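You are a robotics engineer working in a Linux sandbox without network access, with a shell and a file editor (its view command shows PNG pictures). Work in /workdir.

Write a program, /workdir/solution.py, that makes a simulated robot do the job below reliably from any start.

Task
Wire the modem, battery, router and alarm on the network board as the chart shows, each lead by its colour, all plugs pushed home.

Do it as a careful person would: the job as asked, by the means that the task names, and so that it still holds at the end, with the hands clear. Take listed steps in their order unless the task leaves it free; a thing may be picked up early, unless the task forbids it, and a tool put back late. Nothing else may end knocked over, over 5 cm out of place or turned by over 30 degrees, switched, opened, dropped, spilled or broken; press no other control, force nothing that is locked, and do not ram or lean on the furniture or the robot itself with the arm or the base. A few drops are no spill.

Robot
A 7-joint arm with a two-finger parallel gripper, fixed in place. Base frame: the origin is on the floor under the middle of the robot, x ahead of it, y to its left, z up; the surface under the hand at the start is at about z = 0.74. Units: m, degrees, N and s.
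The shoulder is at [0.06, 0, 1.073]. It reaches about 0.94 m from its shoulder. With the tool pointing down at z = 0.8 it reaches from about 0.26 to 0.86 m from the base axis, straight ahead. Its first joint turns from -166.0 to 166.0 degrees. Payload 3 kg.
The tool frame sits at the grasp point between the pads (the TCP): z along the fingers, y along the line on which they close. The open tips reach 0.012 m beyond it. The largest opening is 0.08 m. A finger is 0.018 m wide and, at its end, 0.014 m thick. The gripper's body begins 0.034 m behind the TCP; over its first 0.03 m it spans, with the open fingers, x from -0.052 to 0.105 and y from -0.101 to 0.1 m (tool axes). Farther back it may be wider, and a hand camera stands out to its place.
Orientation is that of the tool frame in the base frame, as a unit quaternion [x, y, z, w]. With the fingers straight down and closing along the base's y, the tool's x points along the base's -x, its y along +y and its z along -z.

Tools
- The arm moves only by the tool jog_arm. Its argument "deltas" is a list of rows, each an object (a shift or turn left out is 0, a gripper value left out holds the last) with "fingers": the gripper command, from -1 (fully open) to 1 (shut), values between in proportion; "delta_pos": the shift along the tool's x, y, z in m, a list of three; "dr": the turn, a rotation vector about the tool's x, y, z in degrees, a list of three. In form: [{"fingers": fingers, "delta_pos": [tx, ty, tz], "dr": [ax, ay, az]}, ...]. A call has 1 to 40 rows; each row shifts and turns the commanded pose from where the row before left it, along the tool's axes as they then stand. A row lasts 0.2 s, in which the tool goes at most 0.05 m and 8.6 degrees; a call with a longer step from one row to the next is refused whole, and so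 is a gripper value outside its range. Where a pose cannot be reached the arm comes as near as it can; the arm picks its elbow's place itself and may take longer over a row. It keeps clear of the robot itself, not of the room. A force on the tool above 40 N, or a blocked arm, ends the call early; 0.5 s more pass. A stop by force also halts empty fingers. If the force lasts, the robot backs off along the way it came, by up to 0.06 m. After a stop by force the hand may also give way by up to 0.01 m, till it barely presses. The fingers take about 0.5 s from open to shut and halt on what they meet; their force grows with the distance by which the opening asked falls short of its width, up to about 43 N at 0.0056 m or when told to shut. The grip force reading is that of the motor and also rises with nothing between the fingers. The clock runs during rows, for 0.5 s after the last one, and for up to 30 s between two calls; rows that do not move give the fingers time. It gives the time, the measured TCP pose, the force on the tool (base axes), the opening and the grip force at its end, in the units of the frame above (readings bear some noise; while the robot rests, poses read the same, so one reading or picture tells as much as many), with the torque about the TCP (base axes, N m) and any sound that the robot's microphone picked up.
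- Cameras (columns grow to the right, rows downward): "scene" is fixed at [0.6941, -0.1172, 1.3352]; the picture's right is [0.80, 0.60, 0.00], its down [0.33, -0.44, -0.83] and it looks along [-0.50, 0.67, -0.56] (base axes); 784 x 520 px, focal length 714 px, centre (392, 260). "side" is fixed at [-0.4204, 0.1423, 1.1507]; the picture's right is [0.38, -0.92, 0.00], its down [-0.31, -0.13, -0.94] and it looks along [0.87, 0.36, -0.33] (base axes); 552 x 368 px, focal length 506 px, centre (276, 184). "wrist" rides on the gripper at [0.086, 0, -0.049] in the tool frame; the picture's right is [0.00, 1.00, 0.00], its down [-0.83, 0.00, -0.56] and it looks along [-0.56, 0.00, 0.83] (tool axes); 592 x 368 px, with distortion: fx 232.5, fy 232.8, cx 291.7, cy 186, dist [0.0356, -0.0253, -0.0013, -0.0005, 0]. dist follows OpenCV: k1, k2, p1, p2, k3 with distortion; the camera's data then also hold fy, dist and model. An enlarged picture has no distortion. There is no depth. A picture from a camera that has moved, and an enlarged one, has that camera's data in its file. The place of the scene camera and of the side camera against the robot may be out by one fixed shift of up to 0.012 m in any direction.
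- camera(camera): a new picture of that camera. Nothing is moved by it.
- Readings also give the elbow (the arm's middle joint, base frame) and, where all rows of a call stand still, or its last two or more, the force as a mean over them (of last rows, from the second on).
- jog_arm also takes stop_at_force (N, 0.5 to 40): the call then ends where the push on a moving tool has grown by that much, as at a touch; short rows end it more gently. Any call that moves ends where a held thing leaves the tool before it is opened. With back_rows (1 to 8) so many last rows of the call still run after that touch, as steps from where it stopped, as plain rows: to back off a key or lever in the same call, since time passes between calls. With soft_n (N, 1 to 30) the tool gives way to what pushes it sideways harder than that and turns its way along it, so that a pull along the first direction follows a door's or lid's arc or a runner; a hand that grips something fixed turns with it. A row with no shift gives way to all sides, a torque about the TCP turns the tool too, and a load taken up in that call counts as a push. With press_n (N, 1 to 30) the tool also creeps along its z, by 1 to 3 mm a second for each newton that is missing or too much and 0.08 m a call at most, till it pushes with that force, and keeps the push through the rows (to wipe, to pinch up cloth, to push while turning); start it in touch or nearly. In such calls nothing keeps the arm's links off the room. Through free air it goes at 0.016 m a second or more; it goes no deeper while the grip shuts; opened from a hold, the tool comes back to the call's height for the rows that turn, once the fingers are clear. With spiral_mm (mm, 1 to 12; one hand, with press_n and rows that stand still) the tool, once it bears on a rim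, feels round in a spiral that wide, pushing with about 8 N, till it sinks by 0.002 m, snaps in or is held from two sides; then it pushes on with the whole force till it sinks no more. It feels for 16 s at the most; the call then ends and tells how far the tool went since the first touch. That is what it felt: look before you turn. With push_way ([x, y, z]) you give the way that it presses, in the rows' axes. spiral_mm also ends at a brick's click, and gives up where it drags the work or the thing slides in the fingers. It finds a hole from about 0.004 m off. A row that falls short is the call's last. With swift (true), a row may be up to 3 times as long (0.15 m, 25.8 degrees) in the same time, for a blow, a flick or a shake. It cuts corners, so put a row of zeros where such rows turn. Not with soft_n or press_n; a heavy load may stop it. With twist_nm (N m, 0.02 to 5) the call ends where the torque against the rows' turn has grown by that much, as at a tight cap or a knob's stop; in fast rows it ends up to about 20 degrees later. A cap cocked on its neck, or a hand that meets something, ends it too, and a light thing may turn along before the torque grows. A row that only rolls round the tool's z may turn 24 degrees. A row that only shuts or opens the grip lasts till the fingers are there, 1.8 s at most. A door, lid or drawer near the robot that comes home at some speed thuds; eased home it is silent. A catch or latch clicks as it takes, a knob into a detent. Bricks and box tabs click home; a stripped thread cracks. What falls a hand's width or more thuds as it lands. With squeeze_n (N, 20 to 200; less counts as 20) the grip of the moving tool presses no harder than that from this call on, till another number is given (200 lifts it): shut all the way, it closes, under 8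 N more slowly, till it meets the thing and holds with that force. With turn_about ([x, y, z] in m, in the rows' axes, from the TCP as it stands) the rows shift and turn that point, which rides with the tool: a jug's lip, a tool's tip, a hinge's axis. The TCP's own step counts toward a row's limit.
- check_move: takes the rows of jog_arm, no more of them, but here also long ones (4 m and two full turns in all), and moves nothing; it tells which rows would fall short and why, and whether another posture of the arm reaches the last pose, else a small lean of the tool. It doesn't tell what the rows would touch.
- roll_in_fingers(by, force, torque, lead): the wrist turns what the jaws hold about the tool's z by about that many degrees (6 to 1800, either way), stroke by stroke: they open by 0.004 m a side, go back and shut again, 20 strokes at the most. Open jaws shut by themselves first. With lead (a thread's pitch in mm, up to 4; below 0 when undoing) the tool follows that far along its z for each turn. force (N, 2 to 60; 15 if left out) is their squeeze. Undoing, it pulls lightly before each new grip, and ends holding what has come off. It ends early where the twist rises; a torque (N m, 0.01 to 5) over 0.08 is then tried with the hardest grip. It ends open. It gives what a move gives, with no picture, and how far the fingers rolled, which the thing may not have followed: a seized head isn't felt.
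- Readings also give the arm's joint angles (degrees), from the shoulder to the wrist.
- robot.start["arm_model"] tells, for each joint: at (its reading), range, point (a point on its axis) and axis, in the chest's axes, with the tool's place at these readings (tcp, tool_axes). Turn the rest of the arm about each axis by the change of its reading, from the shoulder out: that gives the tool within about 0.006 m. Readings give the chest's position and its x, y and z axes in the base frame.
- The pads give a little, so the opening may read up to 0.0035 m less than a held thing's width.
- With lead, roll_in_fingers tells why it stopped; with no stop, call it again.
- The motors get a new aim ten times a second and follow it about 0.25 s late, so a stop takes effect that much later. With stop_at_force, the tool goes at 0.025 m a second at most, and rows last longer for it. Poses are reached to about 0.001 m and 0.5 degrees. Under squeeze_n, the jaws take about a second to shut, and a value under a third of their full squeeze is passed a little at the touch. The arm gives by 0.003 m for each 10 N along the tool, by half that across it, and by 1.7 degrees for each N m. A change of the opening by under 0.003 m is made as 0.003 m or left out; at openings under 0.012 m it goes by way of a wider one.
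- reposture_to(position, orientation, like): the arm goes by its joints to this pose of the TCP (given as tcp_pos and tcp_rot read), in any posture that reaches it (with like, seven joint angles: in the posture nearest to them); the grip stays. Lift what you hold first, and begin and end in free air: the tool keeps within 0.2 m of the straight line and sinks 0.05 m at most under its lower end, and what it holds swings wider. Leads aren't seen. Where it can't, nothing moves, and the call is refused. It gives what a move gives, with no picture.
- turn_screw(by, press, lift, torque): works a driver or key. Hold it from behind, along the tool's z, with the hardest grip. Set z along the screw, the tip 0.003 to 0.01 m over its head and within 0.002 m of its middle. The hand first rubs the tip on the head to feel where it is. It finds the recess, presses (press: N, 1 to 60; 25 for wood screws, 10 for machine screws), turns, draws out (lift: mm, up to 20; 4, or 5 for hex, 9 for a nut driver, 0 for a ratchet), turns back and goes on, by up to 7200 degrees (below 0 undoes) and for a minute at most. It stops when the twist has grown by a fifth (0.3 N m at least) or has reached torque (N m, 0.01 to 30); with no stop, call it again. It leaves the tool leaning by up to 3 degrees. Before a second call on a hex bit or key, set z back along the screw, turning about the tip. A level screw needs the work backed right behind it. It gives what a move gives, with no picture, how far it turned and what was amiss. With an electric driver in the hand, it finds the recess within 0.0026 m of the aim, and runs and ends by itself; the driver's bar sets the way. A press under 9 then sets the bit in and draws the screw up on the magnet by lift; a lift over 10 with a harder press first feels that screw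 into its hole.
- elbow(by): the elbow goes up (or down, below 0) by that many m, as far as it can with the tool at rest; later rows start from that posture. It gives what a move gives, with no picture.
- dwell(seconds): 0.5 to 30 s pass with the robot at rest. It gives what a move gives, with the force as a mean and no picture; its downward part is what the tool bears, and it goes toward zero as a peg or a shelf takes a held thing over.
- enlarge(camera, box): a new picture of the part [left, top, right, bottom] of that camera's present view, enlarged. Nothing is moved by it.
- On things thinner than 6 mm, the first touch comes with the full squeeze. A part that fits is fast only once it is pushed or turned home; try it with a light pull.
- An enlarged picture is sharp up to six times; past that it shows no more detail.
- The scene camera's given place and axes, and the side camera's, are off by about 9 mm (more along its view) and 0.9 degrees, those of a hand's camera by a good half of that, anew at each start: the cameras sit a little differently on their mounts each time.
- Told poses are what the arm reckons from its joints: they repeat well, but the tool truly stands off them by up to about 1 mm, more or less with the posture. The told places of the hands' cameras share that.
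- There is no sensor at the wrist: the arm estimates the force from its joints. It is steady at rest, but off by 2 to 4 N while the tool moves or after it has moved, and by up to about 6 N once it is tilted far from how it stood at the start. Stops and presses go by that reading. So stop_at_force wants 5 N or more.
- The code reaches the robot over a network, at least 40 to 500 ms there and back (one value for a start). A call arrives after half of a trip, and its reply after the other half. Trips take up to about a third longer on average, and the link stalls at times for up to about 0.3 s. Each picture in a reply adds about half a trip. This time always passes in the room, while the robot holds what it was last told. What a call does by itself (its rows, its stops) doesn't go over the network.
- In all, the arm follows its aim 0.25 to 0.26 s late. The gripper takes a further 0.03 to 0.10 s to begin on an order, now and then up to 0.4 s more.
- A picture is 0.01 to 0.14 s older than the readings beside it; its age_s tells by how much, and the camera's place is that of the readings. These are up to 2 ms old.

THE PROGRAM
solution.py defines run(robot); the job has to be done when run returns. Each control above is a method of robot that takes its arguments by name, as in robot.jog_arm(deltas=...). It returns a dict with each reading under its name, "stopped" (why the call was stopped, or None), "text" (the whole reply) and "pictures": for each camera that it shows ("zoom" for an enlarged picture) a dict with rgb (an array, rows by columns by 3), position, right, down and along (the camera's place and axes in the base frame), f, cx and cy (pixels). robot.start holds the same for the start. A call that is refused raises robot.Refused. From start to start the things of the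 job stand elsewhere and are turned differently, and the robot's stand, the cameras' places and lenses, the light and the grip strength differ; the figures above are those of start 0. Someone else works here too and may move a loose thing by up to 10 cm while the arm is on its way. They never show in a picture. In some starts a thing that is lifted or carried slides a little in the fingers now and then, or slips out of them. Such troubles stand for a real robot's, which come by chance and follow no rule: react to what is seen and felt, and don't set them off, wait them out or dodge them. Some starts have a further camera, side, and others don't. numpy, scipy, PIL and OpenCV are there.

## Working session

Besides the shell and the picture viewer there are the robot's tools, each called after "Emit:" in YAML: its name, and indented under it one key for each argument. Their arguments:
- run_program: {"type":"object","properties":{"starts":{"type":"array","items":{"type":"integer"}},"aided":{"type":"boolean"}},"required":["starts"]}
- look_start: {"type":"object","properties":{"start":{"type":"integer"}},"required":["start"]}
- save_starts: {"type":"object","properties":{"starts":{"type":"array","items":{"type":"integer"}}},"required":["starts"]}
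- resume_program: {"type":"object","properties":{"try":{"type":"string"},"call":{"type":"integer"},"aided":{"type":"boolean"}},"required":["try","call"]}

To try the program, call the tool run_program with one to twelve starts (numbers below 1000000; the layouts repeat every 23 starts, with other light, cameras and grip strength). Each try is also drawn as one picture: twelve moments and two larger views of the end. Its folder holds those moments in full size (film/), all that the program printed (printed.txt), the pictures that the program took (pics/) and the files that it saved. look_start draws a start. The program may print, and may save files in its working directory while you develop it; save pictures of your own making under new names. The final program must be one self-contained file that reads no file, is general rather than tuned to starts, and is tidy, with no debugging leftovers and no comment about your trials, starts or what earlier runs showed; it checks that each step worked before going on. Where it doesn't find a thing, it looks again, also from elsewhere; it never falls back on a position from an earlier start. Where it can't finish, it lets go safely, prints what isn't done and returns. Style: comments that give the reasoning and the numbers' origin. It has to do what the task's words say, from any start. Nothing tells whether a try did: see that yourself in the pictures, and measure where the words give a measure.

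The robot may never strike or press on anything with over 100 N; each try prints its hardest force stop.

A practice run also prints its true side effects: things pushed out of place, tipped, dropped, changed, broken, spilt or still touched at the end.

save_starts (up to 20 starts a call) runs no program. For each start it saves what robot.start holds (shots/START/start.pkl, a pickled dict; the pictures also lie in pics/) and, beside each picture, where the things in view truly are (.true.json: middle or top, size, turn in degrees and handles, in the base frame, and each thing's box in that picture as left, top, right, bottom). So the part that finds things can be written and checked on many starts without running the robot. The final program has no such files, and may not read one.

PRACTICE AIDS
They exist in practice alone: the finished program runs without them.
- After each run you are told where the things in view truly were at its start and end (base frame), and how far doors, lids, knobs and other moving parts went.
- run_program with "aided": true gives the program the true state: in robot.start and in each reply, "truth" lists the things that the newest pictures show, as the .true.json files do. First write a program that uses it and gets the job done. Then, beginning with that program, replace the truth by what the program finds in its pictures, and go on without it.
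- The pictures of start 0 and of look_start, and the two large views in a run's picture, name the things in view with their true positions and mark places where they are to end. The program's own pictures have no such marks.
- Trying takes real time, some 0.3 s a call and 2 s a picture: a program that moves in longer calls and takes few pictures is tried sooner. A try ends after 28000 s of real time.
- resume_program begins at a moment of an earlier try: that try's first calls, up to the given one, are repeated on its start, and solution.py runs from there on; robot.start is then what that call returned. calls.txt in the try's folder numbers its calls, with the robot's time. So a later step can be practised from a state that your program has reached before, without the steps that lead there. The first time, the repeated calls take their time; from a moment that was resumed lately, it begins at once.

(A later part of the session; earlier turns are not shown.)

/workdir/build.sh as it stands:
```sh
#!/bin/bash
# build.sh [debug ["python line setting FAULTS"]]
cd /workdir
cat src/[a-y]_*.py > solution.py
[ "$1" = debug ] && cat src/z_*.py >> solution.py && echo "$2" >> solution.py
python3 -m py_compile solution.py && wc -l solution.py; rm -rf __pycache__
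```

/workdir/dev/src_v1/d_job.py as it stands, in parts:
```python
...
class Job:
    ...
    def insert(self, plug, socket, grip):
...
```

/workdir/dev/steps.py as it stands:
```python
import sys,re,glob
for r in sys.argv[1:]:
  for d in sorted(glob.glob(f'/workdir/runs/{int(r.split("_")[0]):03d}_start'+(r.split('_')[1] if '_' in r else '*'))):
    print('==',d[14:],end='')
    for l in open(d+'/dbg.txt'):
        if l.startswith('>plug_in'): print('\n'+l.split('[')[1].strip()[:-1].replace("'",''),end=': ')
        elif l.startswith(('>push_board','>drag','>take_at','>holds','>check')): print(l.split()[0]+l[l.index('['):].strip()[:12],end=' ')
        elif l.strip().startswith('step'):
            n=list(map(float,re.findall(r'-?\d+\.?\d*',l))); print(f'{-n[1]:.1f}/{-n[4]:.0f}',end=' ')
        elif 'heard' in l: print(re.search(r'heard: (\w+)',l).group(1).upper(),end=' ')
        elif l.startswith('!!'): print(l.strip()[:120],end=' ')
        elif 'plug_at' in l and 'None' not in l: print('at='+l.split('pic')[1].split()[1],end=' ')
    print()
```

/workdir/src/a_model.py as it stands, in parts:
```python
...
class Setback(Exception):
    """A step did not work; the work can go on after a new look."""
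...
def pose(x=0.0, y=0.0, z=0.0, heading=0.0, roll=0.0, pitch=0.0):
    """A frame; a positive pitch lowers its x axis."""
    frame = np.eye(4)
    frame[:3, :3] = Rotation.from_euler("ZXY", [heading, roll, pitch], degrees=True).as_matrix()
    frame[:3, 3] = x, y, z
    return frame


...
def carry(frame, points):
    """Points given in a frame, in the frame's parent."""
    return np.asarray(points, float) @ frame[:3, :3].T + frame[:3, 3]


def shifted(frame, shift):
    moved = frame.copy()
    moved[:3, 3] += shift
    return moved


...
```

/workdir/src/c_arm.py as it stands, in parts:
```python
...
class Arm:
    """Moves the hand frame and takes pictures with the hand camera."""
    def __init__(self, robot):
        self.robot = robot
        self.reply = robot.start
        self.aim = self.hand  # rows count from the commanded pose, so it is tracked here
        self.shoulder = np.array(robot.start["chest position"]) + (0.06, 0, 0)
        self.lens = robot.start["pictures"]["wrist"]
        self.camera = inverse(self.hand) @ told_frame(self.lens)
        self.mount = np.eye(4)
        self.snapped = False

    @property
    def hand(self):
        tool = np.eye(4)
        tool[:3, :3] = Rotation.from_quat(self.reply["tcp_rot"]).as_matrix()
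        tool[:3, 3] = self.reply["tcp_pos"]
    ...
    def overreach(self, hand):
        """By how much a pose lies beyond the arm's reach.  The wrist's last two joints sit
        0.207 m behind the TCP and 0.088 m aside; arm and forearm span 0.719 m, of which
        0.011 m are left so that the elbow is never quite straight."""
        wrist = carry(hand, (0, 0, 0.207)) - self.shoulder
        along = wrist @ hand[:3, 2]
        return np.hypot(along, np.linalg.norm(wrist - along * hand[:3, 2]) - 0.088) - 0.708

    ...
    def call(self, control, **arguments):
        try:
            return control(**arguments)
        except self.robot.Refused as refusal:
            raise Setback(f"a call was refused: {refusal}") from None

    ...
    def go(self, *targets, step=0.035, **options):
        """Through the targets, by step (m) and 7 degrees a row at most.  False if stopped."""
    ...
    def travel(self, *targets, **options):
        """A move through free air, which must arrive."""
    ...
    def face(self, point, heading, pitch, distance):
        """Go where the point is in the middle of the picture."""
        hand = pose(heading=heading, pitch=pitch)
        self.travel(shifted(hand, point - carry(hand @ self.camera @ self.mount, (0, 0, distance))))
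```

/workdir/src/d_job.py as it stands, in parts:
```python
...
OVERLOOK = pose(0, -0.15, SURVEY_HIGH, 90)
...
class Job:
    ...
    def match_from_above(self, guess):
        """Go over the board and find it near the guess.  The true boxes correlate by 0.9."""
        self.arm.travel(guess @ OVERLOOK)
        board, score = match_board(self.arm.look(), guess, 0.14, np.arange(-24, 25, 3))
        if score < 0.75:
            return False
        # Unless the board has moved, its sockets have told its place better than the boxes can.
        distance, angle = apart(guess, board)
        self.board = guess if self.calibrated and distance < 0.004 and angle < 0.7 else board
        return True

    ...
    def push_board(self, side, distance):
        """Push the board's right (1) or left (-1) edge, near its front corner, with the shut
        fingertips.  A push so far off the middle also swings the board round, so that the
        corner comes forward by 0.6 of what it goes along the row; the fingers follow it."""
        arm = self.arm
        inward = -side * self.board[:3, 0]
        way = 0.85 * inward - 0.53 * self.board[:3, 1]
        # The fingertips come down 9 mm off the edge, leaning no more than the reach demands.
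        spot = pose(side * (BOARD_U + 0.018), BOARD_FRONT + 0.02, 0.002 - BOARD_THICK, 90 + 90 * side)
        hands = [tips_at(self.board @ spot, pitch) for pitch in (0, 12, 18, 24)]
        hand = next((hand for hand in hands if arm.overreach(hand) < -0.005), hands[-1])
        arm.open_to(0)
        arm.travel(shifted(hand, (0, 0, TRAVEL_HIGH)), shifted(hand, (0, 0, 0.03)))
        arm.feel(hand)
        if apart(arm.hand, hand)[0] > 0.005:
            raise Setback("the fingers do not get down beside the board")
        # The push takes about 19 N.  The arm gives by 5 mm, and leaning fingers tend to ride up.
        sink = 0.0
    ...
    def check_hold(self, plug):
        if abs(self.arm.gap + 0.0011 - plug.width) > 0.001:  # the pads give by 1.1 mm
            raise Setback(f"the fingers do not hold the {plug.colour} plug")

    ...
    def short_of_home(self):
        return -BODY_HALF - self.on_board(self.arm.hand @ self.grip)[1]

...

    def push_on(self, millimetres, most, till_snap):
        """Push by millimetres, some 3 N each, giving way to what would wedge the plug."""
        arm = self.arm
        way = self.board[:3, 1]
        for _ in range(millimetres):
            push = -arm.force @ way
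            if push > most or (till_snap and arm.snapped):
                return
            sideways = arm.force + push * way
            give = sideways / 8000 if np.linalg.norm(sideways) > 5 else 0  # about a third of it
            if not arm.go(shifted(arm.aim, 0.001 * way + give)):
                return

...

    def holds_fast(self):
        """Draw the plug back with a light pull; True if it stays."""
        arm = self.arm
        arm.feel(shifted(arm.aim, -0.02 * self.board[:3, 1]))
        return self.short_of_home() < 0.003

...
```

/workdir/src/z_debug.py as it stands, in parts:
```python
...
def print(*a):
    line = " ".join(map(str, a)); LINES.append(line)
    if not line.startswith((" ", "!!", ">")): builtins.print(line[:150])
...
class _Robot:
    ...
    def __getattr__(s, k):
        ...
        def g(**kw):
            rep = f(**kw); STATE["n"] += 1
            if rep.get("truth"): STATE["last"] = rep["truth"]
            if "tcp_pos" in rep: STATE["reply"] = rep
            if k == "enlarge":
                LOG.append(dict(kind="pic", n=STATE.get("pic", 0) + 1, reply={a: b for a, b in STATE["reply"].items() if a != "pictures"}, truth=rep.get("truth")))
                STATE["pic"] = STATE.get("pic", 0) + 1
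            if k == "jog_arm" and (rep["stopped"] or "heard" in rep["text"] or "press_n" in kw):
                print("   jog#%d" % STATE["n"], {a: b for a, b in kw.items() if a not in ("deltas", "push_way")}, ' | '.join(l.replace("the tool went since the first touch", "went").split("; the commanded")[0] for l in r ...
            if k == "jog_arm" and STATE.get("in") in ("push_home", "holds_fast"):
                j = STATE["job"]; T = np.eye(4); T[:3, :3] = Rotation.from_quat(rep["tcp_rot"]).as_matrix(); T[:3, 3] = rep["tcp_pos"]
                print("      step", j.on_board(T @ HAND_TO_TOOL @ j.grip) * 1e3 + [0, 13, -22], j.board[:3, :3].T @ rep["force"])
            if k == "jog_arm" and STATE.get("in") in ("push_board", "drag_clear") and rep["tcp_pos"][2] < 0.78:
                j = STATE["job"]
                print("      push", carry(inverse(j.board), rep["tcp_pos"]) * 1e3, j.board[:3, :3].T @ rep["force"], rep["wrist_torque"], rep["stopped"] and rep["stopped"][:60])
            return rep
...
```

```bash
cd /workdir && cat > dev/posture.py <<'EOF'
import pickle, numpy as np, sys, glob
for r in sys.argv[1:]:
  for d in sorted(glob.glob(f'/workdir/runs/{int(r.split("_")[0]):03d}_start'+(r.split('_')[1] if '_' in r else '*'))):
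    L=[l['reply'] for l in pickle.load(open(d+'/log.pkl','rb')) if l['kind']=='pic']
    J=np.array([r['joint angles'] for r in L]); z=np.array([r['tcp_pos'][2] for r in L])
    top=[int(J[i,2]) for i in range(len(L)) if z[i]>1.05 and (i==0 or z[i-1]<1.05)]
    print(d[14:], 'j3 at top', top[:12], 'min', J.min(0).round().astype(int).tolist(), 'max', J.max(0).round().astype(int).tolist())
EOF
python3 dev/posture.py 9 10 15; python3 - <<'EOF'
import pickle, numpy as np
L=pickle.load(open('/workdir/runs/015_start23/log.pkl','rb'))
last=None
for l in L:
    if l['kind']=='pic' and 21<l['n']<46:
        r=l['reply']
        if r['tcp_pos']!=last: print(l['n'], r['tcp_pos'], r['joint angles'], r['elbow'])
        last=r['tcp_pos']
EOF
```

```text
009_start1 j3 at top [4, 16, 13, 11, 0, -3, -2, -5, 5, -1] min [31, -14, -31, 67, -28, -1, -115] max [94, 63, 39, 156, 27, 66, 63]
009_start5 j3 at top [13, 22, 22, 23, 20, 16, 17, 16, 27, 23] min [26, -13, -16, 73, -33, 1, -93] max [82, 63, 42, 149, 9, 66, 77]
009_start6 j3 at top [8, 17, 11, 13, -21, -30, -30, -35, -35, -58] min [36, -19, -58, 83, -26, -5, -137] max [128, 56, 43, 169, 55, 66, 69]
009_start8 j3 at top [-3, -1, -8, -8, -25, -28, -29, -32, -24, -33] min [45, -13, -47, 68, -10, 2, -134] max [113, 62, 24, 159, 48, 66, 47]
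010_start11 j3 at top [8, 9, 2, 2, -16, -26, -26, -32, -31, -43] min [37, -12, -46, 71, -21, -2, -138] max [113, 62, 37, 162, 44, 66, 54]
010_start2 j3 at top [0, 14, 7, 7, -14, -20, -18, -22, -12, -22] min [31, -18, -41, 68, -22, 0, -130] max [107, 62, 38, 162, 44, 66, 56]
010_start3 j3 at top [34, 47, 42, 36, 29, 23, 22, 20, 33, 27] min [16, -12, -13, 72, -46, -1, -96] max [77, 63, 53, 155, 8, 66, 80]
010_start4 j3 at top [-8, 0, 0, 0, -7, -11, -10, -14, 0, -5] min [40, -14, -38, 68, -14, 2, -117] max [97, 62, 26, 155, 40, 66, 57]
010_start7 j3 at top [16, 14, 8, 7, -10, -17, -17, -22, -12, -20] min [24, -16, -38, 63, -22, 3, -133] max [96, 64, 37, 160, 46, 67, 52]
010_start9 j3 at top [5, 15, 11, 13, -5, -10, -12, -16, -6, -14] min [22, -18, -36, 70, -25, 4, -126] max [94, 61, 38, 160, 48, 66, 58]
015_start23 j3 at top [28, 5, -8, -7, -42, -55, -56, -66, -67, -67, -67, -67] min [42, -99, -112, 88, -102, -3, -119] max [164, 57, 33, 174, 83, 99, 84]
015_start24 j3 at top [4, 11, 6, 7, -7, -10, -11, -15, 0, -9] min [35, -13, -37, 66, -22, -1, -120] max [100, 64, 35, 158, 32, 66, 58]
015_start28 j3 at top [1, 2, 3, 4, 0, -4, -3, -4, 7, 2] min [42, -12, -32, 72, -19, 3, -104] max [98, 61, 29, 148, 26, 66, 68]
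015_start33 j3 at top [15, 47, 42, 41, 36, 31, 29, 28, 28, 23] min [21, -17, -7, 78, -47, 4, -88] max [78, 57, 54, 151, 5, 66, 88]
015_start46 j3 at top [5, 48, 57, 50, 11, 5, -2, -6, -10, -35] min [-52, -38, -35, 89, -53, -6, -136] max [96, 50, 143, 170, 70, 66, 82]
015_start48 j3 at top [21, 18, 10, 9, -9, -16, -16, -20, -10, -19] min [27, -13, -38, 68, -25, 0, -130] max [103, 62, 39, 161, 40, 66, 56]
22 [0.063, 0.495, 0.7813] [85.3, 24.4, 3.3, 140.5, -5.1, 8.9, 3.1] [0.072, 0.2051, 1.3272]
23 [0.2938, 0.393, 1.0622] [68.1, -14.9, -8.5, 136.2, -2.4, 58.8, -29.3] [0.07, -0.0069, 1.3988]
27 [0.2683, 0.372, 0.8561] [70.0, 4.0, -6.7, 155.8, 24.1, 12.5, -50.6] [0.1049, 0.0942, 1.382]
28 [0.2649, 0.4106, 0.8251] [97.5, 15.9, -30.1, 146.4, 11.9, 17.9, 52.8] [0.0811, 0.159, 1.357]
29 [0.2051, 0.4878, 0.8177] [71.0, 19.7, 2.7, 140.2, 7.5, 12.4, -24.1] [0.116, 0.1749, 1.3431]
30 [0.155, 0.477, 0.788] [76.3, 22.5, 3.0, 143.4, 7.0, 6.1, -18.8] [0.1029, 0.1932, 1.3329]
31 [0.1545, 0.496, 0.7816] [77.3, 25.3, 2.3, 139.8, 6.5, 6.5, -17.8] [0.103, 0.205, 1.3238]
32 [0.2922, 0.3935, 1.0621] [66.7, -15.1, -7.0, 136.6, -1.9, 58.3, -29.4] [0.068, -0.0073, 1.399]
36 [0.1265, 0.3237, 0.8554] [81.1, -8.0, 2.4, 173.6, 23.0, 4.5, -29.8] [0.062, 0.0379, 1.397]
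37 [0.1274, 0.3586, 0.8259] [88.5, 3.5, -7.8, 160.9, 18.3, 17.4, -116.3] [0.074, 0.101, 1.3828]
38 [0.2595, 0.4895, 0.8183] [98.4, 25.2, -27.4, 132.7, 33.8, 23.2, -47.7] [0.0681, 0.2039, 1.328]
39 [0.2107, 0.4778, 0.788] [100.9, 26.8, -23.2, 136.4, 39.5, 17.4, -47.8] [0.0522, 0.212, 1.321]
40 [0.21, 0.4973, 0.7819] [102.6, 30.1, -25.0, 131.8, 36.0, 21.4, -43.4] [0.0449, 0.226, 1.309]
41 [0.2939, 0.3943, 1.0622] [104.8, -20.0, -42.9, 135.6, -15.5, 60.5, -18.8] [0.1272, -0.035, 1.391]
45 [0.4208, 0.321, 0.8558] [94.8, 18.2, -50.0, 141.4, 48.6, 28.0, -87.0] [0.1109, 0.154, 1.3569]
```

```bash
cd /workdir && cat > solution.py <<'EOF'
def run(robot):
    def show(tag, r): print(tag, r["time_s"], r["tcp_pos"], r["tcp_rot"], r["joint angles"], r["elbow"], r["stopped"])
    show("start", robot.start)
    for by in (0.4, 0.4):
        try:
            r = robot.elbow(by=by); show("elbow", r); print(r["text"].split("\n")[0][:200])
        except robot.Refused as e: print("refused", e)
    r = robot.jog_arm(deltas=[{}]); show("rest", r)
EOF
```

```text
(no output)
```

Emit:
resume_program:
  try: "015_start23"
  call: 230
  aided: true

```text
start 23: the program ran to its end; ended at 327 s after 3 calls; force stops 0; side effects: none; picture: runs/016_start23/film.png
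truly, at the start (base frame, m): red lead middle [0.292, 0.502, 0.754]; red network plug middle [0.029, 0.5, 0.758], turned 90.0 degrees; red network plug middle [0.556, 0.504, 0.758], turned -90.0 degrees; black lead middle [0.213, 0.454, 0.754]; black power plug middle [0.076, 0.453, 0.758], turned 90.0 degrees; black power plug middle [0.349, 0.454, 0.758], turned -90.0 degrees; blue lead middle [0.353, 0.406, 0.755]; blue network plug middle [0.165, 0.405, 0.758], turned 90.0 degrees; blue network plug middle [0.542, 0.407, 0.758], turned -90.0 degrees; white lead middle [0.273, 0.358, 0.754]; white power plug middle [0.127, 0.357, 0.758], turned 90.0 degrees; white power plug middle [0.42, 0.359, 0.758], turned -90.0 degrees
truly, at the end (base frame, m): red lead middle [0.174, 0.453, 0.757]; red network plug middle [0.011, 0.533, 0.774], turned 0.0 degrees; red network plug middle [0.423, 0.487, 0.758], turned -80.0 degrees; black lead middle [0.114, 0.457, 0.767]; black power plug middle [0.063, 0.531, 0.773], turned 0.0 degrees; black power plug middle [0.154, 0.531, 0.773], turned 0.0 degrees; blue lead middle [0.353, 0.408, 0.755]; blue network plug middle [0.166, 0.419, 0.758], turned 83.0 degrees; blue network plug middle [0.541, 0.408, 0.758], turned -90.0 degrees; white lead middle [0.261, 0.452, 0.765]; white power plug middle [0.21, 0.531, 0.773], turned 0.0 degrees; white power plug middle [0.299, 0.531, 0.773], turned 0.0 degrees; network board middle [0.292, 0.499, 0.766], turned 0.0 degrees
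start 322.6 [0.2931, 0.3932, 1.0626] [0.713, -0.701, -0.002, -0.001] [152.0, -75.6, -66.8, 130.4, -63.8, 97.2, 16.1] [0.3589, -0.0729, 1.1831] None
elbow 325.4 [0.2931, 0.3936, 1.0624] [0.712, -0.702, -0.002, 0.001] [79.0, -15.6, -18.8, 136.2, -5.5, 58.8, -27.1] [0.0838, -0.015, 1.398] None
time_s: 325.4
elbow 326.4 [0.2932, 0.3935, 1.0626] [0.712, -0.702, -0.002, 0.001] [79.1, -15.7, -18.9, 136.2, -5.6, 58.8, -27.1] [0.0838, -0.015, 1.398] None
time_s: 326.4
rest 327.2 [0.2932, 0.3935, 1.0625] [0.712, -0.702, -0.002, 0.001] [79.1, -15.7, -18.9, 136.2, -5.6, 58.8, -27.1] [0.0838, -0.015, 1.398] None
```

```bash
cd /workdir && ./build.sh && python3 - <<'EOF'
import pickle, numpy as np, glob, json, sys
sys.path.insert(0,'.')
import solution as S
from scipy.spatial.transform import Rotation
class A: pass
a=A(); a.shoulder=np.array([0.06,0,1.073])
rows=[]
for d in ['015_start23','015_start46','009_start6']:
    for l in pickle.load(open(f'runs/{d}/log.pkl','rb')):
        if l['kind']=='pic':
            r=l['reply']; T=np.eye(4); T[:3,:3]=Rotation.from_quat(r['tcp_rot']).as_matrix(); T[:3,3]=r['tcp_pos']
            rows.append((r['joint angles'][3], round(S.Arm.overreach(a,T@S.HAND_TO_TOOL),3), d, l['n'], r['joint angles']))
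for r in sorted(rows,reverse=True)[:14]: print(r)
for s in range(12):
    for f in sorted(glob.glob(f'shots/{s}/pics/*scene*.true.json')):
        t=json.load(open(f)); t=t if isinstance(t,list) else t.get('things',t)
        print(s,[(x['centre'],x['yaw']) for x in t if x['name'] in('network board','red lead')])
L=pickle.load(open('/workdir/runs/015_start46/log.pkl','rb'))
for l in L:
    if l['kind']=='pic' and l['n']<14: r=l['reply']; print(l['n'], r['tcp_pos'], r['joint angles'])
EOF
rm -rf __pycache__
```

```text
1064 solution.py
(173.6, np.float64(-0.498), '015_start23', 36, [81.1, -8.0, 2.4, 173.6, 23.0, 4.5, -29.8])
(169.5, np.float64(-0.498), '015_start46', 36, [31.2, -15.2, 61.4, 169.5, 59.2, 15.2, -54.8])
(169.0, np.float64(-0.471), '009_start6', 35, [66.5, -6.4, 22.7, 169.0, 21.8, 7.5, -23.9])
(161.6, np.float64(-0.425), '015_start46', 37, [26.3, 4.6, 51.0, 161.6, 3.7, 17.1, -107.4])
(160.9, np.float64(-0.424), '015_start23', 37, [88.5, 3.5, -7.8, 160.9, 18.3, 17.4, -116.3])
(160.9, np.float64(-0.426), '015_start46', 81, [78.4, -0.3, -15.6, 160.9, 24.1, 11.4, -50.9])
(158.7, np.float64(-0.409), '015_start23', 18, [63.6, 3.4, 23.0, 158.7, -5.2, 8.3, 0.9])
(157.8, np.float64(-0.409), '009_start6', 80, [110.3, 1.9, -41.2, 157.8, 25.3, 12.8, -46.6])
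(157.3, np.float64(-0.41), '015_start46', 18, [-18.8, -7.5, 113.2, 157.3, 31.8, 11.6, -25.9])
(156.7, np.float64(-0.398), '015_start46', 27, [-7.0, 7.1, 64.4, 156.7, -6.1, 12.1, -27.9])
(156.2, np.float64(-0.437), '015_start46', 4, [20.4, 4.0, 74.1, 156.2, 67.9, -6.0, -65.3])
(155.8, np.float64(-0.398), '015_start23', 27, [70.0, 4.0, -6.7, 155.8, 24.1, 12.5, -50.6])
(154.1, np.float64(-0.442), '015_start23', 4, [72.9, 1.3, 23.4, 154.1, 83.0, -3.1, -78.0])
(154.0, np.float64(-0.384), '009_start6', 36, [72.0, 8.3, 13.3, 154.0, 8.8, 18.8, -105.0])Traceback (most recent call last):
  File "<stdin>", line 17, in <module>
KeyError: 'yaw'
```

```bash
cd /workdir && python3 - <<'EOF'
import pickle, numpy as np, glob, json, sys
for s in range(12):
    for f in sorted(glob.glob(f'shots/{s}/pics/*scene*.true.json')):
        t=json.load(open(f)); t=t if isinstance(t,list) else t.get('things',t)
        print(s,[(x['centre'],x.get('yaw')) for x in t if x['name'] in('network board',)], [x['centre'] for x in t if x['name']=='red lead'])
L=pickle.load(open('/workdir/runs/015_start46/log.pkl','rb'))
for l in L:
    if l['kind']=='pic' and l['n']<14: r=l['reply']; print(l['n'], r['tcp_pos'], r['joint angles'])
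EOF
```

```text
0 [([0.293, 0.497, 0.766], 0.0)] [[0.293, 0.502, 0.754]]
1 [([0.335, 0.599, 0.766], -1.0)] [[0.335, 0.604, 0.754]]
2 [([0.346, 0.575, 0.766], 3.0)] [[0.346, 0.58, 0.754]]
3 [] [[0.293, 0.615, 0.754]]
4 [([0.377, 0.589, 0.766], -1.0)] [[0.377, 0.594, 0.754]]
5 [] [[0.349, 0.642, 0.754]]
6 [] [[0.249, 0.555, 0.754]]
7 [] [[0.425, 0.547, 0.754]]
8 [([0.343, 0.583, 0.766], 3.0)] [[0.343, 0.588, 0.754]]
9 [] [[0.435, 0.543, 0.754]]
10 [([0.263, 0.618, 0.766], -5.0)] [[0.264, 0.623, 0.754]]
11 [] [[0.325, 0.561, 0.754]]
1 [0.1828, 0.4659, 1.1117] [69.0, -13.1, 5.9, 126.9, 1.2, 66.1, 5.5]
2 [0.2954, 0.3958, 1.0615] [63.9, -14.2, -4.4, 135.8, -1.2, 58.5, -29.8]
3 [0.1152, 0.4482, 0.9959] [75.0, -10.6, 8.0, 142.5, 1.6, 48.2, -8.2]
4 [0.1159, 0.4321, 0.8926] [20.4, 4.0, 74.1, 156.2, 67.9, -6.0, -65.3]
5 [0.1684, 0.4716, 0.9103] [14.6, 4.6, 61.2, 146.3, 18.6, 22.7, -66.4]
6 [0.0507, 0.5384, 0.8461] [53.1, 22.9, 34.1, 134.6, -19.4, 19.7, -22.7]
7 [0.1858, 0.5551, 0.8382] [55.3, 26.4, 21.3, 122.8, -16.7, 33.4, -1.6]
8 [0.1716, 0.5265, 0.8517] [73.5, 17.5, 2.2, 137.4, -28.4, 12.4, 47.9]
9 [0.2828, 0.4705, 0.9104] [54.8, 6.6, 9.0, 142.9, -11.1, 16.1, 18.9]
10 [0.3349, 0.5231, 0.8523] [37.9, 25.4, 22.6, 127.8, -5.1, 15.9, -28.1]
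11 [0.4255, 0.4322, 0.8929] [1.7, 21.3, 46.3, 135.9, 14.1, 11.7, -59.9]
12 [0.2927, 0.3913, 1.0608] [7.7, -23.1, 48.4, 136.1, 19.3, 61.1, -45.9]
13 [0.2926, 0.3916, 1.0612] [7.6, -23.0, 48.4, 136.0, 19.2, 61.3, -46.0]
```

```bash
cd /workdir && python3 dev/steps.py 15_28 15_46 | cut -c1-330; grep -n -B32 -m1 "has not snapped" runs/015_start28/dbg.txt | cut -c1-230
```

```text
== 015_start28>push_board[np.float64( >push_board[np.float64( 
black, modem POWER: -4.3/10 -4.3/12 -5.6/10 -6.5/11 -8.5/8 -9.4/9 -10.5/10 -11.1/9 -11.9/10 -11.9/5 !! Setback ('the black plug has not snapped into modem POWER',) call#99 pic 24 
black, modem POWER: at=2.0 >take_at_socket['black', 'm 2.0/0 2.0/4 SNAP 1.4/8 0.9/8 0.8/10 0.8/13 0.8/1 
black, battery OUT A: 2.5/6 2.4/8 2.4/12 0.0/9 SNAP -0.4/8 -1.5/8 -1.5/12 -1.5/15 -1.6/1 
white, battery OUT B: SNAP -0.8/6 -0.8/5 -0.9/10 -0.9/0 
white, router POWER: 1.7/5 1.7/5 1.3/9 SNAP 0.2/8 -0.6/11 -0.6/12 -0.6/14 -0.6/1 
red, modem LAN: 2.3/0 2.4/5 2.3/8 2.1/9 SNAP 0.8/8 -0.0/8 -0.8/11 -0.9/12 -0.8/-2 
red, router WAN: 2.9/6 2.9/9 2.9/10 1.3/9 SNAP -0.2/9 -0.9/9 -1.1/10 -1.2/16 -1.2/3 
blue, alarm LAN: 1.5/6 1.5/8 1.5/10 1.1/13 SNAP -1.7/7 -2.4/9 -2.9/10 -3.4/13 -3.4/5 
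blue, router LAN: 2.7/4 2.7/9 2.7/15 2.7/15 1.4/15 -0.5/11 -0.7/13 -1.1/14 SNAP -3.4/10 -3.6/13 -3.6/4 >check[] at=-0.0 at=-0.9 at=-1.2 at=-1.9 at=-0.1 at=-2.7 at=-4.2 at=-3.5 
== 015_start46
black, modem POWER: 3.7/3 3.7/7 3.7/10 3.2/13 1.1/8 SNAP -0.2/8 -0.7/10 -0.7/16 -0.7/1 
black, battery OUT A: 3.0/4 3.0/8 3.0/10 2.7/14 2.6/14 SNAP -0.5/8 -1.0/10 -1.1/11 -1.1/14 -1.1/1 
white, battery OUT B: 4.5/3 4.5/7 4.6/10 2.1/8 SNAP 1.2/8 0.2/8 0.2/11 0.2/16 0.1/6 
white, router POWER: 4.1/6 4.1/9 4.1/12 3.9/14 3.9/14 SNAP 1.0/9 0.2/10 0.2/11 0.1/14 0.1/1 
red, modem LAN: 3.7/1 3.8/5 3.8/8 3.7/12 3.7/14 1.5/10 SNAP -0.4/9 -0.7/11 -0.8/15 -0.8/2 
red, router WAN: 4.7/4 4.7/8 4.4/10 4.3/11 3.7/13 1.0/8 SNAP -0.1/8 -0.6/10 -0.6/10 -0.6/14 -0.6/2 
blue, alarm LAN: 4.9/4 4.8/7 4.8/9 4.6/12 4.6/12 4.0/13 3.9/14 SNAP 0.4/7 -0.2/11 -0.2/12 -0.2/15 -0.2/2 
blue, router LAN: 4.3/4 4.3/6 4.3/10 4.3/10 3.8/12 SNAP 1.0/10 0.6/10 -0.2/10 -0.5/15 -0.4/2 >check[] at=0.3 at=0.6 at=0.5 at=0.6 at=0.1 at=0.5 at=0.7 at=0.4 
28-      push [ 338.7 -198.     3.7] [13.8 -0.5  0.8] [0.19, 0.36, 0.11] None
29-      push [ 335.9 -199.9    4.6] [15.6  0.6  4.1] [0.22, 0.3, -0.01] None
30-      push [ 331.5 -202.9    4.3] [13.  -0.3  4.4] [0.07, 0.24, -0.01] None
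31-      push [ 327.9 -205.3    3.8] [15.8  0.4  4.3] [0.18, 0.25, 0.02] None
32-      push [ 324.3 -207.7    3.1] [16.8  2.6  5.5] [-0.01, 0.22, -0.07] None
33-      push [ 319.9 -210.9    2.7] [16.2  1.6  4.3] [0.05, 0.21, -0.1] None
34-      push [ 326.7 -212.1    5. ] [-0.9  0.1  1.8] [-0.05, 0.21, -0.04] None
35-   board pic15 [311.5 681.9 751.8  -4.5] score 0.95 ([0.309, 0.634, 0.766], -5.0)
36->plug_in call#63 t=87.8 ['black', 'modem POWER']
37-   board pic16 [311.2 681.5 751.8  -4.5] score 0.95 ([0.309, 0.634, 0.766], -5.0)
38-   plug_at black modem POWER pic 17 None [0.14, 0.14, 0.19]
39-   spot pic[18, 19] [(0.97, [-211.0, -92.0, 180.0]), (0.86, [64.0, -91.0, 0.0]), (0.36, [-181.0, -95.0, -10.0])]
40-   spot pic[20] [(0.92, [2.0, -1.0, 170.0])]
41-   fit pic[20] held=False [ 96.5 608.1 756.7 177.2  -5.3  -2.4] d=[-0.  -2.6 -1.2  7.2 -5.3 -2.4] q=0.97 ERR [ 0.6 -2.  -1.5] dh 3.2 tilt 90 guessERR [ 0.9  0.5 -0.2]
42-   fit pic[20, 21] held=False [ 96.3 605.2 759.4 174.1  -2.1   2.1] d=[ 0.1  2.7  3.  -3.2  3.1  4.8] q=0.91 ERR [0.5 0.8 1.4] dh 0.1 tilt 90 guessERR [ 0.8 -2.  -1.4]
43->take call#73 t=98.6 ['black', 'modem POWER']
44-   sockets pic[22] n=3 [311.9 679.7 751.8  -4.5] d=[ 0.5 -2.2  0.  -0. ] miss 0.04 ['modem LAN', 'modem POWER', 'battery OUT A']
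45->enter call#81 t=111.5 ['black', 'modem POWER']
46-   fit pic[23] held=True [ 77.9 635.7 777.8  86.    1.1  -1.8] d=[ 0.6  0.6 -0.9  0.2  0.8 -1.7] q=0.97 ERR [ 0.6  1.1 -0.2] dh -0.0 tilt 93 guessERR [0.  0.5 0.7]
47-   fit pic[24] held=True [ 79.6 656.5 771.9  85.9   0.5  -2.7] d=[ 1.1  0.6 -0.5  0.2  0.4 -2.3] q=0.98 ERR [ 2.4  0.6 -1.2] dh -0.1 tilt 92 guessERR [ 1.4 -0.1 -0.7]
48-   jog#89 {'press_n': 8, 'spiral_mm': 4} tcp_pos: [0.0831, 0.6874, 0.7846] | force: [-0.9, -5.2, -2.4] | mean force: [-1.07, -6.27, 0.21] | finger_gap: 0.0109 | went: [0.0002, 0.0096, 0.0012] | stopped in row 5: it sank and bea
49->push_home call#89 t=130.7 ['black']
50-      step [-228.7    4.3   -0.4] [ 0.4 -9.6 -0.7]
51-      step [-228.7    4.3   -0.3] [ -0.8 -11.6  -0.3]
52-      step [-229.     5.6   -0.3] [  0.2 -10.1  -0.8]
53-      step [-229.     6.5   -0.3] [  0.4 -11.4  -0.6]
54-      step [-229.2    8.5   -0.3] [-0.6 -8.1 -2.2]
55-      step [-229.4    9.4   -0.3] [-0.6 -9.2 -1.4]
56-      step [-229.6   10.5   -0.4] [-0.4 -9.5 -1.2]
57-      step [-229.6   11.1   -0.4] [-0.3 -9.3 -1. ]
58-      step [-229.6   11.9   -0.5] [ -0.6 -10.1  -0.9]
59-      step [-229.6   11.9   -0.5] [ 0.  -5.3 -2.7]
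60:!! Setback ('the black plug has not snapped into modem POWER',) call#99 pic 24
```

```bash
cd /workdir && cat > dev/press.py <<'EOF'
import sys,re,glob,numpy as np
for r in sys.argv[1:]:
  for d in sorted(glob.glob(f'/workdir/runs/{int(r.split("_")[0]):03d}_start'+(r.split('_')[1] if '_' in r else '*'))):
    print(d[14:],end=': ')
    L=open(d+'/dbg.txt').read().split('\n')
    for i,l in enumerate(L):
        if 'press_n' in l:
            m=re.search(r'went: \[([^\]]*)\]',l); w=np.array(eval(m.group(1)))*1e3 if m else None
            why=re.search(r'stopped in row \d+: (.{14})',l)
            print(('(%.1f,%.1f,%.1f)'%tuple(w) if w is not None else 'none')+('S' if 'snap' in l and 'heard' in l else '')+('' if why and why.group(1).startswith('it sank') else '['+(why.group(1) if why else '')+']'),end=' ')
    print()
EOF
python3 dev/press.py 9 10 15_24 15_28 15_33 15_46 15_48; grep -h press_n runs/015_start28/dbg.txt | head -2 | cut -c150-500
```

```text
009_start1: (0.3,2.3,-0.1) (-0.3,3.3,0.0) (-0.2,3.4,0.0) (0.2,3.3,0.1) (0.2,4.3,0.2) (0.0,5.0,0.1) (0.4,6.0,0.4) (0.2,5.4,0.2) 
009_start5: (0.2,2.4,0.1) (0.6,5.1,0.1) (0.2,3.2,0.3) (0.2,2.9,0.0) (0.4,3.6,-0.1) (0.8,6.5,0.3) (0.2,5.7,0.0)S (0.6,4.5,0.3) 
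009_start6: (0.1,2.1,-0.1) (0.2,5.8,0.7)S (-0.4,2.8,0.2) (0.3,2.9,0.3) (-2.8,7.7,0.6) (0.1,4.4,0.2) (-5.0,8.3,2.5) (0.4,4.8,0.2) 
009_start8: (0.0,4.7,1.0) (0.2,2.5,-0.1) (0.1,2.6,0.2) (0.8,3.3,0.5) (1.4,8.4,0.9) (-0.6,3.6,0.2) (0.0,5.5,0.7) (0.1,3.6,0.2) 
010_start11: (-0.1,3.2,-0.1) (-0.7,3.1,-0.1)[] (0.4,4.3,0.4) (-0.3,2.5,0.2) (-0.1,7.3,0.3) (2.2,7.8,0.7) (0.2,5.9,0.1) (-0.4,6.2,0.6)S 
010_start2: (-0.5,3.1,0.0) (0.0,2.6,0.0) (0.1,2.7,0.4) (0.2,2.7,0.3) (-0.9,7.5,0.5) (0.2,4.0,0.1) (-0.3,5.1,0.1) (1.5,8.0,0.5) 
010_start3: (-0.3,2.9,-0.2) (-0.1,2.4,-0.1) (0.0,2.8,0.4) (-0.6,4.4,0.2) (-0.5,7.9,0.7) (-0.4,4.7,0.0) (-2.4,8.0,0.3) (-0.6,4.8,-0.2) 
010_start4: (0.2,2.2,0.0) (0.0,2.3,-0.2) (0.2,2.6,0.1) (0.6,2.7,0.2) (0.0,5.6,0.1) (0.0,4.6,0.0) (-1.8,8.4,1.2) (0.4,3.9,0.1) 
010_start7: (0.4,3.0,0.0) (0.3,2.6,0.6) (0.0,2.8,0.1) (-0.1,4.4,0.4) (0.6,5.7,0.0) (0.3,3.3,0.1) (0.4,4.5,0.4) (0.1,4.0,0.5) 
010_start9: (-0.5,3.3,0.2) (0.4,2.8,0.0) (0.4,2.6,0.0) (0.0,3.5,-0.1) (0.1,8.0,0.4) (0.0,4.8,-0.2) (0.3,6.6,0.4) (0.6,4.3,0.3) 
015_start24: (0.1,2.6,-0.1) (0.4,2.6,0.1) (-0.2,2.5,0.2) (-0.1,2.8,0.3) (0.1,5.5,0.6) (0.2,7.4,0.2)S (-0.8,5.4,0.3) (-0.6,4.8,0.0) 
015_start28: (0.2,9.6,1.2) (0.5,2.4,0.0) (1.3,6.9,0.3)S (0.0,4.4,0.2) (0.4,6.1,0.4) (0.6,4.9,-0.1) (0.7,5.6,0.1) (0.9,4.4,0.1) 
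015_start33: (0.3,5.2,0.0) (0.0,3.1,0.8) (-0.1,4.4,0.5) (-0.3,4.7,0.5) (0.8,7.1,1.0) (0.5,4.0,0.1) (0.8,7.6,0.3) (0.9,6.5,0.3) 
015_start46: (0.3,2.9,0.2) (-0.3,2.8,0.6) (0.0,2.5,0.0) (-0.2,2.7,0.2) (-0.4,5.1,0.5) (1.4,7.7,0.5) (-2.3,8.2,0.6) (-0.3,4.3,0.2) 
015_start48: (-0.1,4.4,0.2) (-0.4,2.7,0.2) (0.1,2.8,0.1) (-0.4,2.8,0.3) (-0.7,5.3,0.0) (-0.7,4.5,-0.1) (-0.4,6.7,0.5) (-0.3,4.8,0.0) 
p: 0.0109 | went: [0.0002, 0.0096, 0.0012] | stopped in row 5: it sank and bears again, or is held from two sides
 0.0109 | went: [0.0005, 0.0024, 0.0] | stopped in row 5: it sank and bears again, or is held from two sides
```

```bash
cd /workdir && python3 - <<'EOF'
p='src/c_arm.py'; s=open(p).read()
s=s.replace('''            self.aim = self.hand
        if distance > 0.005 or angle > 2:
            raise Setback("the arm does not reach its pose")
''','''            self.aim = self.hand
            self.raise_elbow()
        if distance > 0.005 or angle > 2:
            raise Setback("the arm does not reach its pose")

    def raise_elbow(self):
        """Left to itself the elbow drifts aside, move by move, till the first joint runs out
        of range.  The third joint tells how far: it is at 0 with the elbow on top."""
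        if abs(self.reply["joint angles"][2]) > 25:
            self.reply = self.call(self.robot.elbow, by=0.4)
''')
s=s.replace('''        """Go where the point is in the middle of the picture."""
        hand = pose(heading=heading, pitch=pitch)
        self.travel(shifted(hand, point - carry(hand @ self.camera @ self.mount, (0, 0, distance))))''',
'''        """Go where the point is in the middle of the picture.  The elbow is folded shut 0.5 m
        inside the arm's reach, so a point near the robot is looked at more from above."""
        for steeper in (0, 8, 16, 24):
            hand = pose(heading=heading, pitch=pitch + steeper)
            hand = shifted(hand, point - carry(hand @ self.camera @ self.mount, (0, 0, distance)))
            if self.overreach(hand) > -0.45:
                break
        self.travel(hand)''')
open(p,'w').write(s)
p='src/d_job.py'; s=open(p).read()
s=s.replace('''        self.arm.travel(guess @ OVERLOOK)
''','''        self.arm.travel(guess @ OVERLOOK)
        self.arm.raise_elbow()
''')
s=s.replace("for pitch in (0, 12, 18, 24)]","for pitch in (0, 12, 18, 24, 30)]")
a=s.index("    def push_on(self"); b=s.index("    def holds_fast(self")
s=s[:a]+'''    def push_on(self, millimetres, enough):
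        """Push by millimetres, some 3 N each, giving way to what would wedge the plug."""
        arm = self.arm
        way = self.board[:3, 1]
        for _ in range(millimetres):
            push = -arm.force @ way
            sideways = arm.force + push * way
            give = sideways / 8000 if np.linalg.norm(sideways) > 5 else 0  # about a third of it
            if enough(push) or not arm.go(shifted(arm.aim, 0.001 * way + give)):
                return

    def push_home(self, plug):
        """True if the plug snaps in.  That takes about 12 N, which near its ends is all that the
        loose board bears; if it slides 5 mm, the plug is wedged and wants a new grip.  The snap
        comes 1 mm before the bottom."""
        arm = self.arm
        self.push_on(25, lambda push: arm.snapped or push > 22 or self.short_of_home() < -0.005)
        if arm.snapped:
            self.push_on(3, lambda push: push > 13)
        arm.go(arm.hand)
        self.check_hold(plug)
        return arm.snapped

'''+s[b:]
open(p,'w').write(s)
p='src/z_debug.py'; s=open(p).read()
s=s.replace('''            if k == "enlarge":''','''            if k == "elbow": print("   elbow", rep["joint angles"])
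            if k == "enlarge":''')
open(p,'w').write(s)
EOF
./build.sh debug
```

```text
1219 solution.py
```

Emit:
run_program:
  starts: [23,69,29,52,32,49]
  aided: true

```text
start 23: the program ran to its end; ended at 454 s after 333 calls; force stops 0; side effects: none; picture: runs/017_start23/film.png
truly, at the start (base frame, m): red lead middle [0.292, 0.502, 0.754]; red network plug middle [0.029, 0.5, 0.758], turned 90.0 degrees; red network plug middle [0.556, 0.504, 0.758], turned -90.0 degrees; black lead middle [0.213, 0.454, 0.754]; black power plug middle [0.076, 0.453, 0.758], turned 90.0 degrees; black power plug middle [0.349, 0.454, 0.758], turned -90.0 degrees; blue lead middle [0.353, 0.406, 0.755]; blue network plug middle [0.165, 0.405, 0.758], turned 90.0 degrees; blue network plug middle [0.542, 0.407, 0.758], turned -90.0 degrees; white lead middle [0.273, 0.358, 0.754]; white power plug middle [0.127, 0.357, 0.758], turned 90.0 degrees; white power plug middle [0.42, 0.359, 0.758], turned -90.0 degrees
truly, at the end (base frame, m): red lead middle [0.191, 0.426, 0.759]; red network plug middle [0.012, 0.53, 0.773], turned 1.0 degrees; red network plug middle [0.37, 0.532, 0.773], turned 0.0 degrees; black lead middle [0.115, 0.455, 0.765]; black power plug middle [0.063, 0.528, 0.773], turned 0.0 degrees; black power plug middle [0.155, 0.528, 0.773], turned 1.0 degrees; blue lead middle [0.491, 0.433, 0.762]; blue network plug middle [0.44, 0.532, 0.773], turned 0.0 degrees; blue network plug middle [0.558, 0.533, 0.773], turned 0.0 degrees; white lead middle [0.262, 0.45, 0.763]; white power plug middle [0.21, 0.529, 0.773], turned 0.0 degrees; white power plug middle [0.3, 0.53, 0.773], turned 1.0 degrees; network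 board middle [0.293, 0.498, 0.766], turned 0.0 degrees
All eight plugs are home.

start 69: the program ran to its end; ended at 432 s after 339 calls; force stops 0; side effects: none; picture: runs/017_start69/film.png
truly, at the start (base frame, m): red lead middle [0.292, 0.502, 0.754]; red network plug middle [0.029, 0.5, 0.758], turned 90.0 degrees; red network plug middle [0.556, 0.504, 0.758], turned -90.0 degrees; black lead middle [0.213, 0.454, 0.754]; black power plug middle [0.076, 0.453, 0.758], turned 90.0 degrees; black power plug middle [0.349, 0.454, 0.758], turned -90.0 degrees; blue lead middle [0.353, 0.406, 0.755]; blue network plug middle [0.165, 0.405, 0.758], turned 90.0 degrees; blue network plug middle [0.542, 0.407, 0.758], turned -90.0 degrees; white lead middle [0.273, 0.358, 0.754]; white power plug middle [0.127, 0.357, 0.758], turned 90.0 degrees; white power plug middle [0.42, 0.359, 0.758], turned -90.0 degrees
truly, at the end (base frame, m): red lead middle [0.19, 0.426, 0.759]; red network plug middle [0.011, 0.53, 0.773], turned 0.0 degrees; red network plug middle [0.369, 0.532, 0.773], turned 0.0 degrees; black lead middle [0.115, 0.455, 0.765]; black power plug middle [0.063, 0.528, 0.773], turned 0.0 degrees; black power plug middle [0.154, 0.529, 0.773], turned 1.0 degrees; blue lead middle [0.492, 0.432, 0.762]; blue network plug middle [0.439, 0.532, 0.773], turned 1.0 degrees; blue network plug middle [0.557, 0.532, 0.773], turned 0.0 degrees; white lead middle [0.262, 0.45, 0.763]; white power plug middle [0.21, 0.529, 0.773], turned 0.0 degrees; white power plug middle [0.299, 0.529, 0.773], turned 1.0 degrees; network board middle [0.292, 0.498, 0.766], turned 0.0 degrees
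All eight plugs are home.

start 29: the program ran to its end; ended at 505 s after 331 calls; force stops 0; side effects: none; picture: runs/017_start29/film.png
truly, at the start (base frame, m): red lead middle [0.249, 0.555, 0.754]; red network plug middle [-0.014, 0.546, 0.758], turned 92.0 degrees; red network plug middle [0.513, 0.563, 0.758], turned -88.0 degrees; black lead middle [0.171, 0.504, 0.754]; black power plug middle [0.034, 0.5, 0.758], turned 92.0 degrees; black power plug middle [0.307, 0.508, 0.758], turned -88.0 degrees; blue lead middle [0.312, 0.461, 0.755]; blue network plug middle [0.124, 0.455, 0.758], turned 92.0 degrees; blue network plug middle [0.501, 0.466, 0.758], turned -88.0 degrees; white lead middle [0.234, 0.41, 0.754]; white power plug middle [0.087, 0.405, 0.758], turned 92.0 degrees; white power plug middle [0.38, 0.415, 0.758], turned -88.0 degrees; network board middle [0.249, 0.55, 0.766], turned 2.0 degrees; wiring chart middle [0.351, 0.868, 0.873], turned 4.0 degrees
truly, at the end (base frame, m): red lead middle [0.149, 0.476, 0.759]; red network plug middle [-0.032, 0.575, 0.773], turned 2.0 degrees; red network plug middle [0.325, 0.586, 0.773], turned 1.0 degrees; black lead middle [0.074, 0.502, 0.765]; black power plug middle [0.019, 0.574, 0.773], turned 1.0 degrees; black power plug middle [0.111, 0.578, 0.773], turned 3.0 degrees; blue lead middle [0.45, 0.49, 0.762]; blue network plug middle [0.396, 0.588, 0.773], turned 2.0 degrees; blue network plug middle [0.514, 0.592, 0.773], turned 2.0 degrees; white lead middle [0.22, 0.502, 0.763]; white power plug middle [0.166, 0.579, 0.773], turned 1.0 degrees; white power plug middle [0.256, 0.582, 0.773], turned 2.0 degrees; network board middle [0.249, 0.55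, 0.766], turned 2.0 degrees
All eight plugs are home.

start 52: the program ran to its end; ended at 554 s after 331 calls; force stops 0; side effects: none; picture: runs/017_start52/film.png
truly, at the start (base frame, m): red lead middle [0.249, 0.555, 0.754]; red network plug middle [-0.014, 0.546, 0.758], turned 92.0 degrees; red network plug middle [0.512, 0.563, 0.758], turned -88.0 degrees; black lead middle [0.171, 0.504, 0.754]; black power plug middle [0.034, 0.5, 0.758], turned 92.0 degrees; black power plug middle [0.307, 0.508, 0.758], turned -88.0 degrees; blue lead middle [0.312, 0.461, 0.755]; blue network plug middle [0.124, 0.455, 0.758], turned 92.0 degrees; blue network plug middle [0.5, 0.467, 0.758], turned -88.0 degrees; white lead middle [0.234, 0.41, 0.754]; white power plug middle [0.087, 0.405, 0.758], turned 92.0 degrees; white power plug middle [0.38, 0.415, 0.758], turned -88.0 degrees; network board middle [0.249, 0.55, 0.766], turned 2.0 degrees
truly, at the end (base frame, m): red lead middle [0.149, 0.476, 0.759]; red network plug middle [-0.033, 0.575, 0.773], turned 3.0 degrees; red network plug middle [0.325, 0.586, 0.773], turned 2.0 degrees; black lead middle [0.073, 0.503, 0.765]; black power plug middle [0.019, 0.575, 0.773], turned 1.0 degrees; black power plug middle [0.11, 0.578, 0.773], turned 2.0 degrees; blue lead middle [0.45, 0.49, 0.762]; blue network plug middle [0.395, 0.588, 0.773], turned 2.0 degrees; blue network plug middle [0.513, 0.592, 0.773], turned 2.0 degrees; white lead middle [0.22, 0.502, 0.763]; white power plug middle [0.166, 0.58, 0.773], turned 2.0 degrees; white power plug middle [0.255, 0.582, 0.773], turned 2.0 degrees; network board middle [0.249, 0.55, 0.766], turned 2.0 degrees
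All eight plugs are home.

start 32: the program ran to its end; ended at 487 s after 361 calls; force stops 0; side effects: none; picture: runs/017_start32/film.png
truly, at the start (base frame, m): red lead middle [0.436, 0.543, 0.754]; red network plug middle [0.172, 0.546, 0.758], turned 89.0 degrees; red network plug middle [0.699, 0.54, 0.758], turned -91.0 degrees; black lead middle [0.355, 0.496, 0.754]; black power plug middle [0.218, 0.497, 0.758], turned 89.0 degrees; black power plug middle [0.492, 0.494, 0.758], turned -91.0 degrees; blue lead middle [0.495, 0.446, 0.755]; blue network plug middle [0.306, 0.448, 0.758], turned 89.0 degrees; blue network plug middle [0.683, 0.444, 0.758], turned -91.0 degrees; white lead middle [0.414, 0.399, 0.754]; white power plug middle [0.267, 0.401, 0.758], turned 89.0 degrees; white power plug middle [0.561, 0.397, 0.758], turned -91.0 degrees
truly, at the end (base frame, m): red lead middle [0.297, 0.478, 0.759]; red network plug middle [0.128, 0.595, 0.773], turned -4.0 degrees; red network plug middle [0.485, 0.568, 0.773], turned -5.0 degrees; black lead middle [0.226, 0.512, 0.766]; black power plug middle [0.18, 0.589, 0.773], turned -5.0 degrees; black power plug middle [0.271, 0.582, 0.773], turned -4.0 degrees; blue lead middle [0.6, 0.459, 0.762]; blue network plug middle [0.555, 0.563, 0.773], turned -4.0 degrees; blue network plug middle [0.673, 0.554, 0.773], turned -4.0 degrees; white lead middle [0.372, 0.496, 0.763]; white power plug middle [0.326, 0.578, 0.773], turned -5.0 degrees; white power plug middle [0.416, 0.571, 0.773], turned -4.0 degrees; network board middle [0.406, 0.541, 0.766], turned -4.0 degrees
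All eight plugs are home.

start 49: the program ran to its end; ended at 484 s after 330 calls; force stops 0; side effects: none; picture: runs/017_start49/film.png
truly, at the start (base frame, m): red lead middle [0.293, 0.615, 0.754]; red network plug middle [0.03, 0.616, 0.758], turned 90.0 degrees; red network plug middle [0.557, 0.614, 0.758], turned -90.0 degrees; black lead middle [0.213, 0.567, 0.754]; black power plug middle [0.076, 0.568, 0.758], turned 90.0 degrees; black power plug middle [0.35, 0.566, 0.758], turned -90.0 degrees; blue lead middle [0.353, 0.519, 0.755]; blue network plug middle [0.164, 0.519, 0.758], turned 90.0 degrees; blue network plug middle [0.541, 0.518, 0.758], turned -90.0 degrees; white lead middle [0.273, 0.471, 0.754]; white power plug middle [0.126, 0.471, 0.758], turned 90.0 degrees; white power plug middle [0.419, 0.47, 0.758], turned -90.0 degrees
truly, at the end (base frame, m): red lead middle [0.19, 0.539, 0.759]; red network plug middle [0.013, 0.645, 0.773], turned 1.0 degrees; red network plug middle [0.37, 0.643, 0.773], turned -1.0 degrees; black lead middle [0.116, 0.569, 0.765]; black power plug middle [0.064, 0.643, 0.773], turned -1.0 degrees; black power plug middle [0.156, 0.643, 0.773], turned 0.0 degrees; blue lead middle [0.492, 0.543, 0.762]; blue network plug middle [0.441, 0.643, 0.773], turned 0.0 degrees; blue network plug middle [0.559, 0.642, 0.773], turned 0.0 degrees; white lead middle [0.263, 0.563, 0.763]; white power plug middle [0.211, 0.643, 0.773], turned 0.0 degrees; white power plug middle [0.301, 0.642, 0.773], turned 0.0 degrees; network board middle [0.293, 0.61, 0.766], turned 0.0 degrees
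All eight plugs are home.
```

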